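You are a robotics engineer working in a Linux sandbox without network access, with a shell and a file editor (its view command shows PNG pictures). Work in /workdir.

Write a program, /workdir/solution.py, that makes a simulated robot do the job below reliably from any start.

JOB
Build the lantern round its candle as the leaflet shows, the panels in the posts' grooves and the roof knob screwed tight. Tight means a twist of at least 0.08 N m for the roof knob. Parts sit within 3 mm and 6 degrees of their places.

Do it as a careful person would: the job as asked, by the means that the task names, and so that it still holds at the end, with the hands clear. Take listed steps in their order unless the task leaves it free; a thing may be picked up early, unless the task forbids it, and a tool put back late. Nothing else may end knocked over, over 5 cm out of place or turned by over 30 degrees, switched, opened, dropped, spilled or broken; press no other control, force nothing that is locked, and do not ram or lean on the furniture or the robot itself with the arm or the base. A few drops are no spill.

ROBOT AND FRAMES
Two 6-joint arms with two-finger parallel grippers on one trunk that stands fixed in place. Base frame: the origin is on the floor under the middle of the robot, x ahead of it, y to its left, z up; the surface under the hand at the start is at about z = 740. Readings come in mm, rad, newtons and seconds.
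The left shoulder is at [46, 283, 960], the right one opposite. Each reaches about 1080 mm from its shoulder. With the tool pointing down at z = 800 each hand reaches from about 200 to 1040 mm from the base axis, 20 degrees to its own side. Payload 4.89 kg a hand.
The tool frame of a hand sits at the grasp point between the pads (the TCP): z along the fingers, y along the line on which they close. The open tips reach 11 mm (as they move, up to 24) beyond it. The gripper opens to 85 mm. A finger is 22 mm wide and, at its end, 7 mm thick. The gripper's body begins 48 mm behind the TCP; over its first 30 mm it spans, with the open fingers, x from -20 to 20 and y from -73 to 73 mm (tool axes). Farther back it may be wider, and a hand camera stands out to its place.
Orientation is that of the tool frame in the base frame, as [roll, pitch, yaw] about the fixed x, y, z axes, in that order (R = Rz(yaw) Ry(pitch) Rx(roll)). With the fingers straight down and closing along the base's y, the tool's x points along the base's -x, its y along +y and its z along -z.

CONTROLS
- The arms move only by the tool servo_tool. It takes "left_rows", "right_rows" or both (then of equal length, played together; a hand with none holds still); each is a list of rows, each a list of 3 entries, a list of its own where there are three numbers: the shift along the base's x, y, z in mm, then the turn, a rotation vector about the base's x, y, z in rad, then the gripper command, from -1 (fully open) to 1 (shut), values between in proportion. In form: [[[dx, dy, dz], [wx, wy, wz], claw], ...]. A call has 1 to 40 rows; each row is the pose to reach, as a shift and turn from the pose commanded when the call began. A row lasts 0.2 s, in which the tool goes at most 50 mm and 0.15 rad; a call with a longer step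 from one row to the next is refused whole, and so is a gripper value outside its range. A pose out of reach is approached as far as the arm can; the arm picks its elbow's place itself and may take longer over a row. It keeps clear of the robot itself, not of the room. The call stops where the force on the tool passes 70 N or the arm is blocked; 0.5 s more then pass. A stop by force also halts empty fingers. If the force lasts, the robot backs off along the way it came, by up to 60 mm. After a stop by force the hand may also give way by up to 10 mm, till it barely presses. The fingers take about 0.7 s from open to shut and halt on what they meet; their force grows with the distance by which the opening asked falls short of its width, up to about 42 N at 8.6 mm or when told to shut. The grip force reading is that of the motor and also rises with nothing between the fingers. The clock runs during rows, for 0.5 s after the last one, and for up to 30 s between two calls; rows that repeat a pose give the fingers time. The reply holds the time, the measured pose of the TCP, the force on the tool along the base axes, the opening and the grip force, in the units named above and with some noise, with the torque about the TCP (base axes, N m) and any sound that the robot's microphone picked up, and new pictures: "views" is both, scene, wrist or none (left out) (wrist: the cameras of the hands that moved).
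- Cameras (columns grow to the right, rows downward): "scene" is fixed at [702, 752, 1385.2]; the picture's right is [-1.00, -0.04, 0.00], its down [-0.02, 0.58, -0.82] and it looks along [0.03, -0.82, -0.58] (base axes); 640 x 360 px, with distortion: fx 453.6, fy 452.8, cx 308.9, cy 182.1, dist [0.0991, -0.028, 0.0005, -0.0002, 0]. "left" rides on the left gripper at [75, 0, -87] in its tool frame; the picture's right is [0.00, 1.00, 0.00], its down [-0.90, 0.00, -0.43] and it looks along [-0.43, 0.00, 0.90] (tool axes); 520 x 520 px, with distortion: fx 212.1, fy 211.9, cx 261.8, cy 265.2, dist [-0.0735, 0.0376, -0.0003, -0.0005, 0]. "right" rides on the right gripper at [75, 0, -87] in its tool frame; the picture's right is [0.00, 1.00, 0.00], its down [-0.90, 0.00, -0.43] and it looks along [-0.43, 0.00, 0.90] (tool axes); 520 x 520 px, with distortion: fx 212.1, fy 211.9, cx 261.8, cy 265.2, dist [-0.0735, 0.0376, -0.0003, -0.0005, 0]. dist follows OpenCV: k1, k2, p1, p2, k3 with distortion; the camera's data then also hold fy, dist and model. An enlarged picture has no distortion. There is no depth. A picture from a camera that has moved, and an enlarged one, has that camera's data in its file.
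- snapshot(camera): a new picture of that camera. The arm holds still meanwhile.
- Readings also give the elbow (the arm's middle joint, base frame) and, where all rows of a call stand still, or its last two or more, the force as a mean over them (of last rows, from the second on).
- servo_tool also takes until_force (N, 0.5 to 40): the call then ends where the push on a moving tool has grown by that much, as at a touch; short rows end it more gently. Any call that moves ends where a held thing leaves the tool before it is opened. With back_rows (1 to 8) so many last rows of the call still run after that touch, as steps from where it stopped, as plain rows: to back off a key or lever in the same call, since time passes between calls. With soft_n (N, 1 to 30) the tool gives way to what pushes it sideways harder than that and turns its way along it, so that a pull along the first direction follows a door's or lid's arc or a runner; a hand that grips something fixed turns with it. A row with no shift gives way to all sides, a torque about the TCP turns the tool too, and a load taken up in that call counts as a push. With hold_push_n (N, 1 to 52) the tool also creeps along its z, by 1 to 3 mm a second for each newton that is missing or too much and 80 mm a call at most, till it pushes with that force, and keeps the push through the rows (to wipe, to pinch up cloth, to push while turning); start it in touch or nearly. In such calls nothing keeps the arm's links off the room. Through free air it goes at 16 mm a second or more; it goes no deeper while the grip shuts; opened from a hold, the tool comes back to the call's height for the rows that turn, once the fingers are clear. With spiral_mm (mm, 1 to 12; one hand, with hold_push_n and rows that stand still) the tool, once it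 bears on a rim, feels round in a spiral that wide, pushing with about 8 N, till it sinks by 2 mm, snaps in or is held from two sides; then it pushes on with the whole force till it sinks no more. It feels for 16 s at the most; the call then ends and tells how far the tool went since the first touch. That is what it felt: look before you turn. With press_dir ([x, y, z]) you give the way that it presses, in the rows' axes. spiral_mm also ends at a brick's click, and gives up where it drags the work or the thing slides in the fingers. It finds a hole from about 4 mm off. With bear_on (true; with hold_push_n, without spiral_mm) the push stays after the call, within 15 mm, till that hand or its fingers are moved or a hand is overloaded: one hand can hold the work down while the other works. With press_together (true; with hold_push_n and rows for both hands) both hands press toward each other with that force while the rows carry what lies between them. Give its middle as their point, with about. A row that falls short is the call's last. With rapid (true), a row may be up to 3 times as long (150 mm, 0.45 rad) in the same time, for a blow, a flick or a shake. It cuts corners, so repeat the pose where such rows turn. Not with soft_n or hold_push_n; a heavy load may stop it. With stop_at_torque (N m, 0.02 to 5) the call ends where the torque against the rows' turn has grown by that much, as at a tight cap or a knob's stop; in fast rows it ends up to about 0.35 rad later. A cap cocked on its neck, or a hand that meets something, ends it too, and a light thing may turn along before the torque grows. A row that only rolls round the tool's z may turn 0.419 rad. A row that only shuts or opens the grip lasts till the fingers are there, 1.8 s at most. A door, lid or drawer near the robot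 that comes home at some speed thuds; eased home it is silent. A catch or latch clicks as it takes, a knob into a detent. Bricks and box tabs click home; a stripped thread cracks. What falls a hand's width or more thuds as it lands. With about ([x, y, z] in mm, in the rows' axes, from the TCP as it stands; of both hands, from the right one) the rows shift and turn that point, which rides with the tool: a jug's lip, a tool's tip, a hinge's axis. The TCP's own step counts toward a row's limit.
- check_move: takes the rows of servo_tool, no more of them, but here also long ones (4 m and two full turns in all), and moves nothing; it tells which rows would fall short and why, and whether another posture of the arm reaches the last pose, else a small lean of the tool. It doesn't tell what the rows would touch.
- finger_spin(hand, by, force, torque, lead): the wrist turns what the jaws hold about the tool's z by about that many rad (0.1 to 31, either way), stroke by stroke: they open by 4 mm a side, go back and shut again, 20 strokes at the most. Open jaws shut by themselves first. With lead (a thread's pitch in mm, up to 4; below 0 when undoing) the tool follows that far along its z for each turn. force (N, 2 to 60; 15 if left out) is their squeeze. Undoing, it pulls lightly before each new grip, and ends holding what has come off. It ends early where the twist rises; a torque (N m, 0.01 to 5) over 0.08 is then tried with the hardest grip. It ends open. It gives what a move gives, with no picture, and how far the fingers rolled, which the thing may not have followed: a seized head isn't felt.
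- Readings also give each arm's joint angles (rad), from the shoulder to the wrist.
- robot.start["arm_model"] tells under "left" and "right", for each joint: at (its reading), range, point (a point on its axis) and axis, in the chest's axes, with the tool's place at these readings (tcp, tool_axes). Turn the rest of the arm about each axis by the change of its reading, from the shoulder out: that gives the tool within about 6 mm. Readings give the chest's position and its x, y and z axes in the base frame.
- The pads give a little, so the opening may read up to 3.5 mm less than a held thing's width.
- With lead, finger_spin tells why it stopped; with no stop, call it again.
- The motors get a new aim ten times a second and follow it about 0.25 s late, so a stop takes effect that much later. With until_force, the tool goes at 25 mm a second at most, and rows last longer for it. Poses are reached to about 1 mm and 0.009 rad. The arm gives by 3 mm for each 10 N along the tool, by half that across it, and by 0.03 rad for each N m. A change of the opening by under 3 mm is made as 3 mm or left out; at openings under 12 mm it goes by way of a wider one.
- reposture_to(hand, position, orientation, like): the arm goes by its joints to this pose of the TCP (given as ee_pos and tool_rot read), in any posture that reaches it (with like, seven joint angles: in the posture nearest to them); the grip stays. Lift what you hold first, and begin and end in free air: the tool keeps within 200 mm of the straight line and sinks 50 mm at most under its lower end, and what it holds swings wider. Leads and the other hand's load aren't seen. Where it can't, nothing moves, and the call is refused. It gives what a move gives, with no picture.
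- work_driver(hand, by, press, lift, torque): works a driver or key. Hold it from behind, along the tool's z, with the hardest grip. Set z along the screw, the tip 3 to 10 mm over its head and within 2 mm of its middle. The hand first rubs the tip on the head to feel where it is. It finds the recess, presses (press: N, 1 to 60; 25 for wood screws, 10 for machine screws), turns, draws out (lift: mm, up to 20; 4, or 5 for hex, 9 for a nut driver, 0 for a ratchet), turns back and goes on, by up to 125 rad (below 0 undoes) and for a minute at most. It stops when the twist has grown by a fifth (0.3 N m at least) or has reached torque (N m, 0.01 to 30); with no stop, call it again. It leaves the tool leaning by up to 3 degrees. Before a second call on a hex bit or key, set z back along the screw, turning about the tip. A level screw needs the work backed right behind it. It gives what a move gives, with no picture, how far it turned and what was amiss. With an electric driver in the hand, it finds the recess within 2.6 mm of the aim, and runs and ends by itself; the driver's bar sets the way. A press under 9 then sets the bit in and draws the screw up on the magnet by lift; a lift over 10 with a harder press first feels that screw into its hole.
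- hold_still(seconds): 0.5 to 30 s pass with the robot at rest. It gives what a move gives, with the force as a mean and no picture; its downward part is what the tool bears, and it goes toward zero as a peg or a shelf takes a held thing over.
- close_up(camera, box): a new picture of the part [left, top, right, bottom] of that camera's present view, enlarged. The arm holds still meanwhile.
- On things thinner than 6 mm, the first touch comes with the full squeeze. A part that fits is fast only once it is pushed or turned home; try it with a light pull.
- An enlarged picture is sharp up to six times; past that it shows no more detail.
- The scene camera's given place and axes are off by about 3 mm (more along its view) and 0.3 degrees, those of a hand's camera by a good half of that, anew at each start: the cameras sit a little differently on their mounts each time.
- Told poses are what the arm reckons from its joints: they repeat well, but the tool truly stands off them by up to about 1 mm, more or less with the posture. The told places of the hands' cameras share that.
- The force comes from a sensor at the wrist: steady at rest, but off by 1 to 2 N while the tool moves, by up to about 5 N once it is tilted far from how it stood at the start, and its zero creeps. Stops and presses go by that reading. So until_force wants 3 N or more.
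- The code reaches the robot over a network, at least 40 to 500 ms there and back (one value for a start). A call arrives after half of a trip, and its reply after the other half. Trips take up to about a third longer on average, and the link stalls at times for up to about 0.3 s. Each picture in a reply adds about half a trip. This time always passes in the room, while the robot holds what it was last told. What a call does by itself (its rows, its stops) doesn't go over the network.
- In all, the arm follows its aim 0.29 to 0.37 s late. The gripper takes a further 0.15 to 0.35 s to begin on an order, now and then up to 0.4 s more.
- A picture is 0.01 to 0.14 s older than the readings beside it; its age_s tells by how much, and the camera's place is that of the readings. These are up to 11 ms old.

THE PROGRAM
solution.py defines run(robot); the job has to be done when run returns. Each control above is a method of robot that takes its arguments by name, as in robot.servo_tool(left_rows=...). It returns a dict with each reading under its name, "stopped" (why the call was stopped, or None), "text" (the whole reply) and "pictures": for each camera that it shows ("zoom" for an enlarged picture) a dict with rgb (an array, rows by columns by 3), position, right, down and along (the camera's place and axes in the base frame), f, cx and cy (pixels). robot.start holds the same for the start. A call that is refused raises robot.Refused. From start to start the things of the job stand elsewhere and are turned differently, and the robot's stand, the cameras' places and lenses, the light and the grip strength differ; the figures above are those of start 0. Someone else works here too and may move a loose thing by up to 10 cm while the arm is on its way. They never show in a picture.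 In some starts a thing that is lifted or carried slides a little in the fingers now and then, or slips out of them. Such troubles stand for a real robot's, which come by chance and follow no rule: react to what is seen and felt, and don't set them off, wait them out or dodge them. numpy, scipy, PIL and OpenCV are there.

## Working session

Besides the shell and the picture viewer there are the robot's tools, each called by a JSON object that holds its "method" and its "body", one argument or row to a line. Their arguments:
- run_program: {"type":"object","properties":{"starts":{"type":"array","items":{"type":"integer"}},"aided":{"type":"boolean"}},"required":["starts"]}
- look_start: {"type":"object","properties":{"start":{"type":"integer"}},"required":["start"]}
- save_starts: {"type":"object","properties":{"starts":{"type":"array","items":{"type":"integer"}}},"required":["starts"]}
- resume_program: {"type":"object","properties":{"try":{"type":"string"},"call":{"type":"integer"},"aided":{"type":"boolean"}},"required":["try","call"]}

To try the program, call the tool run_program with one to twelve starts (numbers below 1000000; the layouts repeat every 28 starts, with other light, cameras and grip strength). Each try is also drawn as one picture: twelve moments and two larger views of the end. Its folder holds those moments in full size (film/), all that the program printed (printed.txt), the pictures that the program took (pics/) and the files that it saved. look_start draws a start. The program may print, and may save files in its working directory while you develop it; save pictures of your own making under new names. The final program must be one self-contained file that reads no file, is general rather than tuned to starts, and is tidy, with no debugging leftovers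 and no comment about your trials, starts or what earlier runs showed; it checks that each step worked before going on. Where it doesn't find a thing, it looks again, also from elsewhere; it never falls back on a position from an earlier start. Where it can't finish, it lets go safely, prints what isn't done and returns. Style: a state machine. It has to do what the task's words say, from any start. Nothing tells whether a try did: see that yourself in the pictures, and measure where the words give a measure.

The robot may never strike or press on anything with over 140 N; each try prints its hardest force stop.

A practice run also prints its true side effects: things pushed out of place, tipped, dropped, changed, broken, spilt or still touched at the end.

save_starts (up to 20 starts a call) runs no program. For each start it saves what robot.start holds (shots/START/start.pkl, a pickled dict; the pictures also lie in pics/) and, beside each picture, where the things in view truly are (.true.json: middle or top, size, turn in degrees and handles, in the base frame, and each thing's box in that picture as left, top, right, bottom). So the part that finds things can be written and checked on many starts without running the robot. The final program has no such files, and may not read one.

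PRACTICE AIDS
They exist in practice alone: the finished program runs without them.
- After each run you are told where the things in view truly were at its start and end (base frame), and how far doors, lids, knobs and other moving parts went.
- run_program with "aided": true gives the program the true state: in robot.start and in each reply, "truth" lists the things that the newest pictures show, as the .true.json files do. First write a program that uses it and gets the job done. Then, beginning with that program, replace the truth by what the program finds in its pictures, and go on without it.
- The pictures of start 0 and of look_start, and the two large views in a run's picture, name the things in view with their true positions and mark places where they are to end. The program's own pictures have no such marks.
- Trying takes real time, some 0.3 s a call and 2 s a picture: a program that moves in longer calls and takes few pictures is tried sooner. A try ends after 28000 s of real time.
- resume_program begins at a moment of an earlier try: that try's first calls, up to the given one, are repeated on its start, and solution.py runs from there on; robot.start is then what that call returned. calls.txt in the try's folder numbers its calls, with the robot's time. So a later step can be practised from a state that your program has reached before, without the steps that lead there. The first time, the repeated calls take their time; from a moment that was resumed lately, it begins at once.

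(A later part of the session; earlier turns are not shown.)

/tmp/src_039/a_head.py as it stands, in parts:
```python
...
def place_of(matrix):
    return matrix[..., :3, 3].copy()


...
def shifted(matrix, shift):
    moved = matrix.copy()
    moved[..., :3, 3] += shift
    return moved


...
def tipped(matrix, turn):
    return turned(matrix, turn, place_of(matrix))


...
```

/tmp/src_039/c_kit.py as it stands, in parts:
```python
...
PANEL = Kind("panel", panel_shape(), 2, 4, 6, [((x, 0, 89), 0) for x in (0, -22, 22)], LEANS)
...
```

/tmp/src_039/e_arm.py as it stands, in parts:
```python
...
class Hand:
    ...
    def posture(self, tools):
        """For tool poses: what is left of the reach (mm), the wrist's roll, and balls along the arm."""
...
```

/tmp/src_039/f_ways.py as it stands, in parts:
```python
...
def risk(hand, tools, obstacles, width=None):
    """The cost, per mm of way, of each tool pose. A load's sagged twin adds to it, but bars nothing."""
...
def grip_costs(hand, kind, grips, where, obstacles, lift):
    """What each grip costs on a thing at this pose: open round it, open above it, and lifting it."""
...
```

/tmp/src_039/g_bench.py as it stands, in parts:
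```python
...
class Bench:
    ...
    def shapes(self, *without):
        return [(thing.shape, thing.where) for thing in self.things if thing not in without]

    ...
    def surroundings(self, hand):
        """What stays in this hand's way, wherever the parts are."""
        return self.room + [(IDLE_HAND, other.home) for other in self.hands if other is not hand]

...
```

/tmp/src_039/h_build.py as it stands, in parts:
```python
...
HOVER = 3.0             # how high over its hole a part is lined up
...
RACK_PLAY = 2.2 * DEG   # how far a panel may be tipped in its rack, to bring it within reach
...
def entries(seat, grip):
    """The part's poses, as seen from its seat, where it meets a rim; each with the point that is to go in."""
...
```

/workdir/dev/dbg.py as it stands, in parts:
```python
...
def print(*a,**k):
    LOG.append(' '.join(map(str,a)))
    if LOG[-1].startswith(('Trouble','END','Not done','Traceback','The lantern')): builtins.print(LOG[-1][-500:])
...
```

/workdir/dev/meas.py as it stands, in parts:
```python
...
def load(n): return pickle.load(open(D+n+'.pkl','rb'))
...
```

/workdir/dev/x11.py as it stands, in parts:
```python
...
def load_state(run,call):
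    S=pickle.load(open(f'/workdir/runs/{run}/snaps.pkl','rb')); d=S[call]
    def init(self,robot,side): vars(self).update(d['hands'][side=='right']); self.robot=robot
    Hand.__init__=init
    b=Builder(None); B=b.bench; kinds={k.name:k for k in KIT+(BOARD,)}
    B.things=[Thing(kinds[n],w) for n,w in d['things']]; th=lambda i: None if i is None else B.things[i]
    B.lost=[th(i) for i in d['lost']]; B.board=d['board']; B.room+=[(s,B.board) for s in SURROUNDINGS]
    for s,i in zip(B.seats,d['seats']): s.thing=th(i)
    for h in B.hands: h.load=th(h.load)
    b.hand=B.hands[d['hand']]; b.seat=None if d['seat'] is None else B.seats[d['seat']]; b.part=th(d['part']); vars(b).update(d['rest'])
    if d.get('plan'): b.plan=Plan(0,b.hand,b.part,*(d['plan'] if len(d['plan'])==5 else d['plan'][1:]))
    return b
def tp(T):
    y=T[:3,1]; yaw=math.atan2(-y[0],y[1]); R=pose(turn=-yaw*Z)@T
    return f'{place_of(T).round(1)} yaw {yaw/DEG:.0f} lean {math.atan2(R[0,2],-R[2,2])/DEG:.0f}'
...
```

```bash
cd /workdir; cat >> dev/st5.py <<'E'
for r in rows:
    if r['kind']=='panel' and r['lean']<0 or r['pecks']>3 : print(r)
print()
for r in rows:
    if r['kind']=='panel' and float(r['at'][0])>845 : print(r['run'],r['hand'],r['at'],r['yaw'],r['lean'],r['pecks'])
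E
python3 dev/st5.py | tail -n +19; cat dev/sim.py
```

```text
[('the panel is not to be found', 12), ('the post is not to be found', 11), ('the knob does not go in', 8), ('the right hand finds no way', 5), ('the roof has left the fingers', 4), ('the post has left the fingers', 3), ('the knob has left the fingers', 2), ('the dish has left the fingers', 2), ('the panel has left the fingers', 2), ('the panel does not come down on its seat', 2), ('the candle has left the fingers', 1), ('the dome has left the fingers', 1), ('the fingers have not closed on the panel', 1)]
{'run': '026_start109', 'kind': 'knob', 'hand': 'right', 'at': ['774.2', '-163.2', '1013.2'], 'yaw': 40, 'lean': 0, 'pecks': 44, 'lows': 0, 'tr': ['the knob does not go in', 'the knob does not go in'], 'st': 'choose'}
{'run': '026_start115', 'kind': 'panel', 'hand': 'left', 'at': ['884.1', '-9.', '894.5'], 'yaw': 90, 'lean': -30, 'pecks': 2, 'lows': 3, 'tr': [], 'st': 'choose'}
{'run': '026_start119', 'kind': 'knob', 'hand': 'right', 'at': ['774.2', '-166.7', '1013.2'], 'yaw': 60, 'lean': 0, 'pecks': 44, 'lows': 0, 'tr': ['the knob does not go in', 'the knob does not go in'], 'st': 'choose'}
{'run': '026_start119', 'kind': 'knob', 'hand': 'right', 'at': ['774.5', '-166.8', '1013.2'], 'yaw': 60, 'lean': 0, 'pecks': 44, 'lows': 0, 'tr': ['the knob does not go in', 'the knob does not go in'], 'st': 'choose'}
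{'run': '026_start119', 'kind': 'knob', 'hand': 'right', 'at': ['774.5', '-166.6', '1013.2'], 'yaw': 60, 'lean': 0, 'pecks': 44, 'lows': 0, 'tr': ['the knob does not go in', 'the knob does not go in'], 'st': 'choose'}
{'run': '034_start127', 'kind': 'panel', 'hand': 'left', 'at': ['882.2', '-6.7', '894.5'], 'yaw': 90, 'lean': -30, 'pecks': 2, 'lows': 3, 'tr': [], 'st': 'choose'}
{'run': '034_start130', 'kind': 'post', 'hand': 'left', 'at': ['833.3', '-3.8', '894.6'], 'yaw': -90, 'lean': 10, 'pecks': 4, 'lows': 2, 'tr': [], 'st': 'choose'}
{'run': '034_start131', 'kind': 'post', 'hand': 'left', 'at': ['831.2', '-24.7', '894.6'], 'yaw': 0, 'lean': 10, 'pecks': 9, 'lows': 2, 'tr': [], 'st': 'choose'}
{'run': '037_start143', 'kind': 'panel', 'hand': 'left', 'at': ['882.', '-8.5', '894.5'], 'yaw': 90, 'lean': -30, 'pecks': 5, 'lows': 2, 'tr': [], 'st': 'choose'}
{'run': '039_start147', 'kind': 'panel', 'hand': 'right', 'at': ['777.7', '-221.6', '893.8'], 'yaw': 0, 'lean': -10, 'pecks': 0, 'lows': 0, 'tr': ['the fingers have not closed on the panel'], 'st': 'choose'}
{'run': '039_start147', 'kind': 'panel', 'hand': 'right', 'at': ['777.5', '-221.6', '893.8'], 'yaw': 0, 'lean': -10, 'pecks': 0, 'lows': 0, 'tr': [], 'st': 'park'}
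{'run': '039_start155', 'kind': 'panel', 'hand': 'left', 'at': ['883.9', '-10.', '894.5'], 'yaw': 90, 'lean': -30, 'pecks': 36, 'lows': 11, 'tr': ['the panel does not come down on its seat', 'the panel does not come down on its seat'], 'st': 'choose'}
{'run': '039_start155', 'kind': 'panel', 'hand': 'left', 'at': ['881.7', '-7.7', '893.9'], 'yaw': 90, 'lean': -38, 'pecks': 0, 'lows': 0, 'tr': [], 'st': 'choose'}
{'run': '039_start155', 'kind': 'panel', 'hand': 'left', 'at': ['884.3', '-8.7', '893.9'], 'yaw': 90, 'lean': -38, 'pecks': 0, 'lows': 0, 'tr': [], 'st': 'choose'}
{'run': '039_start155', 'kind': 'panel', 'hand': 'left', 'at': ['884.2', '-8.9', '893.9'], 'yaw': 90, 'lean': -38, 'pecks': 0, 'lows': 0, 'tr': [], 'st': 'choose'}
{'run': '039_start155', 'kind': 'panel', 'hand': 'left', 'at': ['884.', '-8.7', '893.9'], 'yaw': 90, 'lean': -38, 'pecks': 0, 'lows': 0, 'tr': [], 'st': 'choose'}
{'run': '039_start155', 'kind': 'panel', 'hand': 'left', 'at': ['884.', '-8.7', '893.9'], 'yaw': 90, 'lean': -38, 'pecks': 2, 'lows': 3, 'tr': [], 'st': 'choose'}
{'run': '039_start155', 'kind': 'panel', 'hand': 'left', 'at': ['768.', '-13.8', '893.8'], 'yaw': 90, 'lean': -10, 'pecks': 0, 'lows': 0, 'tr': [], 'st': 'choose'}
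{'run': '039_start155', 'kind': 'panel', 'hand': 'left', 'at': ['768.3', '-11.9', '894.5'], 'yaw': 90, 'lean': -20, 'pecks': 0, 'lows': 0, 'tr': [], 'st': 'choose'}
{'run': '039_start155', 'kind': 'panel', 'hand': 'left', 'at': ['768.', '-12.4', '894.5'], 'yaw': 90, 'lean': -20, 'pecks': 0, 'lows': 0, 'tr': [], 'st': 'choose'}
{'run': '039_start155', 'kind': 'panel', 'hand': 'left', 'at': ['768.1', '-12.3', '894.5'], 'yaw': 90, 'lean': -20, 'pecks': 0, 'lows': 0, 'tr': [], 'st': 'choose'}
{'run': '039_start155', 'kind': 'panel', 'hand': 'left', 'at': ['768.2', '-14.2', '893.8'], 'yaw': 90, 'lean': -10, 'pecks': 0, 'lows': 0, 'tr': [], 'st': 'choose'}

026_start115 left ['884.1', '-9.', '894.5'] 90 -30 2
034_start127 left ['882.2', '-6.7', '894.5'] 90 -30 2
037_start143 left ['882.', '-8.5', '894.5'] 90 -30 5
039_start155 left ['883.9', '-10.', '894.5'] 90 -30 36
039_start155 left ['882.2', '-7.5', '893.9'] -90 38 0
039_start155 left ['881.7', '-7.7', '893.9'] 90 -38 0
039_start155 left ['884.3', '-8.7', '893.9'] 90 -38 0
039_start155 left ['884.2', '-8.9', '893.9'] 90 -38 0
039_start155 left ['884.', '-8.7', '893.9'] 90 -38 0
039_start155 left ['884.', '-8.7', '893.9'] 90 -38 2
from lib import *
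import lib
class Kin(FakeRobot):
    def __init__(s,n):
        super().__init__(n); s.r=dict(s.start); s.calls=0; s.pics=0; s.b=None; s.worst=(99,''); s.tilt=(0,'')
    def servo_tool(s,until_force=None,**k):
        (key,rows),=k.items(); side=key[:-5]; s.calls+=1
        prev=np.zeros(6)
        for a,w,c in rows:
            cur=np.r_[a,w]; assert length((cur-prev)[:3])<=50 and length((cur-prev)[3:])<=.15; prev=cur
        a,w,c=rows[-1]; r=s.r; r['stopped']=None; a=vec(*a)
        h=[h for h in s.b.bench.hands if h.side==side][0]
        if until_force and h.load and a[2]<0:
            floor=s.b.seat.depth*(s.now=='sound')
            if s.b.height()+a[2]<floor: a[2]=floor-s.b.height(); r['stopped']='touch'
        if h.load and s.now!='pick':
            sl=h.posture(shifted(tipped(h.tool,w),a)[None])[0][0]; s.worst=min(s.worst,(round(sl),s.now+h.load.kind.name)); s.tilt=max(s.tilt,(round(tilt_of(h.load.where)/DEG),s.now+h.load.kind.name))
        r[side+'_ee_pos']=r[side+'_ee_pos']+a
        r[side+'_tool_rot']=(Rotation.from_rotvec(w)*Rotation.from_euler('xyz',r[side+'_tool_rot'])).as_euler('xyz')
        r[side+'_grip_width']=s.b.part.kind.width if c==1 else (1-c)/2*85
        return dict(r)
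    def finger_spin(s,**k): s.r['text']='torque asked for'; s.r['stopped']=None; s.r[k['hand']+'_grip_width']=36; return dict(s.r)
class V: pass
def look(self,*a,**k):
    self.robot.pics+=1; v=V(); v.tool=self.tool; v.camera=self.tool@self.mount; return v
Hand.look=look
Bench.measure=Bench.measure_lantern=lambda *a,**k:True
Bench.measure_load=Bench.check=lambda *a,**k:None
Bench.fit_resting=lambda s,v,k,g,*a:(g,1.0)
V.trace=lambda *a:[[]]
Bench.search=lambda self,hand,view,sure: setattr(self,'things',self.things+[t for t in self.truth if t not in self.things and (t.where[1,3]>self.base.where[1,3]+60)==(hand.sign>0)])
def calibrate(self,hand):
    top=self.base.where@pose(30*Z)
    for yaw,lean in (0,-15),(0,15),(-90*hand.sign,0),(80*hand.sign,-30):
        self.face(hand,carry(top,square(82,0)),hand.aiming(tool_pose(Z,yaw*DEG,lean*DEG),place_of(top),300),BOARD_TOP+160,self.built)
        if VERB: print('   cal',hand.side,tp(hand.tool))
    hand.calibrated=True
Bench.calibrate=calibrate
def tp(T):
    y=T[:3,1]; yaw=math.atan2(-y[0],y[1]); R=pose(turn=-yaw*Z)@T
    return f'{place_of(T).round().astype(int)} yaw {yaw/DEG:.0f} lean {math.atan2(R[0,2],-R[2,2])/DEG:.0f}'
VERB=os.environ.get('V')
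_route=route
def route(hand,goal,obs):
    t=time.time(); r=_route(hand,goal,obs)
    if VERB=='2': print('      route',hand.side,[(tp(a),round(float(b),1)) for a,b in r],f'{time.time()-t:.1f}s')
    return r
lib.route=route
def simulate(n):
    r=Kin(n); b=r.b=Builder(r); bench=b.bench; T=true_things(n)
    bench.truth=T+[Thing(POST_RACK,shifted(T[1].where,(110,195,0))),Thing(PANEL_RACK,shifted(T[1].where,(70,365,0)))]
    def fb():
        h=bench.hands[1]; bench.take_up(h); bench.travel(h,tool_pose((800,-200,1085)))
        bench.board=T[0].where; bench.seats[0].thing=T[1]; bench.things+=T[:2]; bench.room+=[(s,bench.board) for s in SURROUNDINGS]; bench.take_up(h)
    bench.find_board=fb
    state=b.begin; t0=time.time(); out=[]
    while state:
        name=r.now=state.__name__
        try: state=state()
        except Trouble as e: print(n,'TROUBLE in',name,b.part and b.part.kind.name,e); break
        if name=='choose' and state==b.view_seat:
            h=b.hand; a=b.part.where@b.plan.place_grip; g=bench.goal(b.seat)@b.plan.place_grip
            rk=risk(h,np.array([a,g]),bench.room+bench.shapes(b.part),b.part.kind.opening); sl=h.posture(np.array([a,g,shifted(bench.goal(b.seat),3*Z)@entries(b.seat,b.plan.place_grip)[0][0]@b.plan.place_grip]))[0]
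            out.append(f'{b.part.kind.name[:2]}:{h.side[0]}{rk.max():.0f}/{sl.min():.0f}'+(f"L{tp(g).split()[-1]}" if abs(int(tp(g).split()[-1]))>20 else '')+'T'*bool(b.plan.tip))
            if VERB: print(b.part.kind.name,h.side,tp(a),'->',tp(g),rk,sl)
        if VERB and name in('view_seat','sight','survey'): print('   ',name,tp((b.hand or bench.hands[1]).tool))
    print(n,r.worst,r.tilt,' '.join(out),flush=True)
for n in sys.argv[1:]: simulate(int(n))
```

```bash
cd /workdir; ls shots | tr '\n' ' '; cat > dev/x23.py <<'E'
from x11 import *
for run in '039_start155','037_start143':
    S=pickle.load(open(f'/workdir/runs/{run}/snaps.pkl','rb'))
    call=min(c for c,d in S.items() if sum(s is not None for s in d['seats'])==6 and d['state']=='choose' and c==max(c2 for c2,d2 in S.items() if sum(s is not None for s in d2['seats'])==6))
    b=load_state(run,call); B=b.bench
    B.seats[[s.thing for s in B.seats].index(None)].thing=b.part
    seats=sorted(B.steps[4],key=lambda s:-B.goal(s)[0,3]); parts=[t for t in B.things if t.kind is PANEL]
    print(run,call,[place_of(p.where) for p in parts])
    for hand in B.hands:
        room=B.surroundings(hand); seat=seats[0]; kind=PANEL
        goal,obstacles=B.goal(seat),room+B.shapes()
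        places=grip_costs(hand,kind,kind.grips,goal,obstacles,seat.depth+15)
        tools=np.array([goal @ entries(seat, grip)[0][0] @ grip for grip in kind.grips.reshape(-1, 4, 4)])
        places+=6*risk(hand,shifted(tools,HOVER*Z),obstacles,kind.width).reshape(places.shape)
        picks=np.array([np.minimum(*[grip_costs(hand,kind,kind.grips,tipped(p.where,tip*Y),room+B.shapes(p),kind.lift)+30*bool(tip) for tip in (0,-RACK_PLAY)]) for p in parts])
        for h in range(len(kind.grips)):
            for t in range(2):
                if places[h,t]<1000: print(hand.side,h,tp(goal@kind.grips[h,t]),'place',round(places[h,t]),'dislike',round(kind.dislikes[h]),'picks',picks[:,h].min(axis=1).round().clip(0,9999), hand.posture(tools[2*h+t][None])[:2])
E
cd dev; python3 x23.py
```

```text
0 1 10 11 12 13 14 15 16 17 18 19 2 20 21 22 23 24 25 26 27 3 4 5 6 7 8 9 039_start155 254 [array([821.38, 348.64, 753.  ]), array([871.4 , 348.66, 753.  ]), array([921.41, 348.73, 753.  ]), array([971.69, 349.12, 753.  ])]
left 6 [883.9 -10.  894.5] yaw 90 lean -30 place 51 dislike 60 picks [ 43.  52.  51. 112.] (array([15.6]), array([-1.78]))
left 7 [883.9  -8.6 893.9] yaw -90 lean 38 place 55 dislike 70 picks [ 47.  59.  58. 134.] (array([8.67]), array([1.34]))
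left 8 [883.9  -8.6 893.9] yaw 90 lean -38 place 44 dislike 80 picks [ 45.  57.  57. 130.] (array([30.54]), array([-1.76]))
left 9 [883.9  -7.5 892.9] yaw -90 lean 45 place 49 dislike 90 picks [ 51.  67.  67. 159.] (array([22.37]), array([1.35]))
left 16 [883.8 -32.  894.5] yaw 90 lean -30 place 111 dislike 82 picks [ 43.  52.  52. 104.] (array([8.31]), array([-1.81]))
left 17 [884.   13.4 893.9] yaw -90 lean 38 place 115 dislike 92 picks [ 47.  59.  59. 155.] (array([14.82]), array([1.36]))
left 18 [883.8 -30.6 893.9] yaw 90 lean -38 place 87 dislike 102 picks [ 45.  57.  57. 112.] (array([23.87]), array([-1.8]))
left 19 [884.   14.5 892.9] yaw -90 lean 45 place 125 dislike 112 picks [ 52.  68.  71. 176.] (array([28.03]), array([1.38]))
left 24 [884.   10.  894.5] yaw 90 lean -20 place 148 dislike 62 picks [ 41.  49.  48. 113.] (array([3.44]), array([-1.78]))
left 26 [884.   12.  894.5] yaw 90 lean -30 place 116 dislike 82 picks [ 42.  52.  51. 130.] (array([22.38]), array([-1.75]))
left 27 [883.8 -30.6 893.9] yaw -90 lean 38 place 134 dislike 92 picks [ 47.  59.  58. 115.] (array([1.99]), array([1.31]))
left 28 [884.   13.4 893.9] yaw 90 lean -38 place 115 dislike 102 picks [ 45.  57.  57. 150.] (array([36.66]), array([-1.73]))
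left 29 [883.8 -29.5 892.9] yaw -90 lean 45 place 86 dislike 112 picks [ 51.  67.  66. 136.] (array([16.14]), array([1.32]))
right 4 [883.9 -20.3 894.5] yaw -90 lean -20 place 68 dislike 40 picks [9999. 9999. 9999. 9999.] (array([6.86]), array([1.78]))
right 5 [883.9 -22.3 894.5] yaw 90 lean 30 place 78 dislike 50 picks [9999. 9999. 9999. 9999.] (array([3.65]), array([-1.35]))
right 6 [883.9 -22.3 894.5] yaw -90 lean -30 place 44 dislike 60 picks [9999. 9999. 9999. 9999.] (array([25.66]), array([1.75]))
right 7 [883.9 -23.7 893.9] yaw 90 lean 38 place 41 dislike 70 picks [9999. 9999. 9999. 9999.] (array([19.29]), array([-1.37]))
right 8 [883.9 -23.7 893.9] yaw -90 lean -38 place 43 dislike 80 picks [9999. 9999. 9999. 9999.] (array([39.85]), array([1.72]))
right 9 [883.8 -24.8 892.9] yaw 90 lean 45 place 49 dislike 90 picks [9999. 9999. 9999. 9999.] (array([32.36]), array([-1.39]))
right 15 [883.8 -44.3 894.5] yaw 90 lean 30 place 110 dislike 72 picks [9999. 9999. 9999. 9999.] (array([9.81]), array([-1.38]))
right 16 [883.9  -0.3 894.5] yaw -90 lean -30 place 85 dislike 82 picks [9999. 9999. 9999. 9999.] (array([19.01]), array([1.78]))
right 17 [883.8 -45.7 893.9] yaw 90 lean 38 place 114 dislike 92 picks [9999. 9999. 9999. 9999.] (array([24.78]), array([-1.4]))
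right 18 [883.9  -1.7 893.9] yaw -90 lean -38 place 77 dislike 102 picks [9999. 9999. 9999. 9999.] (array([33.87]), array([1.76]))
right 19 [883.8 -46.8 892.9] yaw 90 lean 45 place 126 dislike 112 picks [9999. 9999. 9999. 9999.] (array([37.31]), array([-1.42]))
right 24 [883.8 -42.3 894.5] yaw -90 lean -20 place 103 dislike 62 picks [9999. 9999. 9999. 9999.] (array([13.93]), array([1.75]))
right 26 [883.8 -44.3 894.5] yaw -90 lean -30 place 101 dislike 82 picks [9999. 9999. 9999. 9999.] (array([31.78]), array([1.71]))
right 27 [883.9  -1.7 893.9] yaw 90 lean 38 place 83 dislike 92 picks [9999. 9999. 9999. 9999.] (array([13.25]), array([-1.34]))
right 28 [883.8 -45.7 893.9] yaw -90 lean -38 place 115 dislike 102 picks [9999. 9999. 9999. 9999.] (array([45.25]), array([1.69]))
right 29 [883.9  -2.8 892.9] yaw 90 lean 45 place 85 dislike 112 picks [9999. 9999. 9999. 9999.] (array([26.82]), array([-1.36]))
037_start143 225 [array([819.72, 351.22, 753.  ]), array([869.76, 351.07, 753.  ]), array([919.87, 351.01, 753.  ]), array([970.07, 351.04, 753.  ])]
left 6 [882.   -8.5 894.5] yaw 90 lean -30 place 57 dislike 60 picks [ 43.  52.  51. 106.] (array([17.49]), array([-1.78]))
left 7 [882.   -7.1 893.9] yaw -90 lean 38 place 49 dislike 70 picks [ 47.  59.  58. 126.] (array([10.63]), array([1.34]))
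left 8 [882.   -7.1 893.9] yaw 90 lean -38 place 43 dislike 80 picks [ 45.  57.  57. 122.] (array([32.35]), array([-1.76]))
left 9 [882.   -6.  892.9] yaw -90 lean 45 place 48 dislike 90 picks [ 51.  67.  66. 163.] (array([24.26]), array([1.35]))
left 15 [882.1  13.5 894.5] yaw -90 lean 30 place 162 dislike 72 picks [ 44.  53.  53. 124.] (array([0.98]), array([1.35]))
left 16 [881.9 -30.5 894.5] yaw 90 lean -30 place 96 dislike 82 picks [43. 52. 51. 98.] (array([10.28]), array([-1.81]))
left 17 [882.1  14.9 893.9] yaw -90 lean 38 place 112 dislike 92 picks [ 47.  59.  59. 146.] (array([16.7]), array([1.37]))
left 18 [881.9 -29.1 893.9] yaw 90 lean -38 place 81 dislike 102 picks [ 45.  57.  57. 107.] (array([25.77]), array([-1.79]))
left 19 [882.1  16.  892.9] yaw -90 lean 45 place 124 dislike 112 picks [ 52.  67.  69. 168.] (array([29.84]), array([1.39]))
left 24 [882.1  11.5 894.5] yaw 90 lean -20 place 127 dislike 62 picks [ 41.  48.  48. 105.] (array([5.37]), array([-1.78]))
left 26 [882.1  13.5 894.5] yaw 90 lean -30 place 109 dislike 82 picks [ 42.  51.  51. 121.] (array([24.19]), array([-1.75]))
left 27 [881.9 -29.1 893.9] yaw -90 lean 38 place 117 dislike 92 picks [ 47.  59.  58. 110.] (array([4.02]), array([1.31]))
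left 28 [882.1  14.9 893.9] yaw 90 lean -38 place 113 dislike 102 picks [ 45.  57.  57. 141.] (array([38.38]), array([-1.72]))
left 29 [881.9 -28.  892.9] yaw -90 lean 45 place 84 dislike 112 picks [ 51.  66.  66. 129.] (array([18.11]), array([1.32]))
right 4 [881.9 -18.8 894.5] yaw -90 lean -20 place 71 dislike 40 picks [9999. 9999. 9999. 9999.] (array([8.45]), array([1.78]))
right 5 [881.9 -20.8 894.5] yaw 90 lean 30 place 67 dislike 50 picks [9999. 9999. 9999. 9999.] (array([5.19]), array([-1.34]))
right 6 [881.9 -20.8 894.5] yaw -90 lean -30 place 41 dislike 60 picks [9999. 9999. 9999. 9999.] (array([27.46]), array([1.75]))
right 7 [881.9 -22.2 893.9] yaw 90 lean 38 place 40 dislike 70 picks [9999. 9999. 9999. 9999.] (array([20.99]), array([-1.37]))
right 8 [881.9 -22.2 893.9] yaw -90 lean -38 place 42 dislike 80 picks [9999. 9999. 9999. 9999.] (array([41.8]), array([1.73]))
right 9 [881.9 -23.3 892.9] yaw 90 lean 45 place 48 dislike 90 picks [9999. 9999. 9999. 9999.] (array([34.19]), array([-1.38]))
right 14 [882.1   3.2 894.5] yaw -90 lean -20 place 144 dislike 62 picks [9999. 9999. 9999. 9999.] (array([0.8]), array([1.81]))
right 15 [881.8 -42.8 894.5] yaw 90 lean 30 place 104 dislike 72 picks [9999. 9999. 9999. 9999.] (array([11.45]), array([-1.37]))
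right 16 [882.    1.2 894.5] yaw -90 lean -30 place 92 dislike 82 picks [9999. 9999. 9999. 9999.] (array([20.7]), array([1.78]))
right 17 [881.8 -44.2 893.9] yaw 90 lean 38 place 111 dislike 92 picks [9999. 9999. 9999. 9999.] (array([26.59]), array([-1.4]))
right 18 [882.   -0.2 893.9] yaw -90 lean -38 place 76 dislike 102 picks [9999. 9999. 9999. 9999.] (array([35.71]), array([1.76]))
right 19 [881.8 -45.3 892.9] yaw 90 lean 45 place 124 dislike 112 picks [9999. 9999. 9999. 9999.] (array([39.25]), array([-1.42]))
right 24 [881.8 -40.8 894.5] yaw -90 lean -20 place 95 dislike 62 picks [9999. 9999. 9999. 9999.] (array([15.62]), array([1.76]))
right 26 [881.8 -42.8 894.5] yaw -90 lean -30 place 99 dislike 82 picks [9999. 9999. 9999. 9999.] (array([33.68]), array([1.72]))
right 27 [882.   -0.2 893.9] yaw 90 lean 38 place 80 dislike 92 picks [9999. 9999. 9999. 9999.] (array([14.85]), array([-1.34]))
right 28 [881.8 -44.2 893.9] yaw -90 lean -38 place 113 dislike 102 picks [9999. 9999. 9999. 9999.] (array([47.31]), array([1.69]))
right 29 [882.   -1.3 892.9] yaw 90 lean 45 place 84 dislike 112 picks [9999. 9999. 9999. 9999.] (array([28.55]), array([-1.35]))
```

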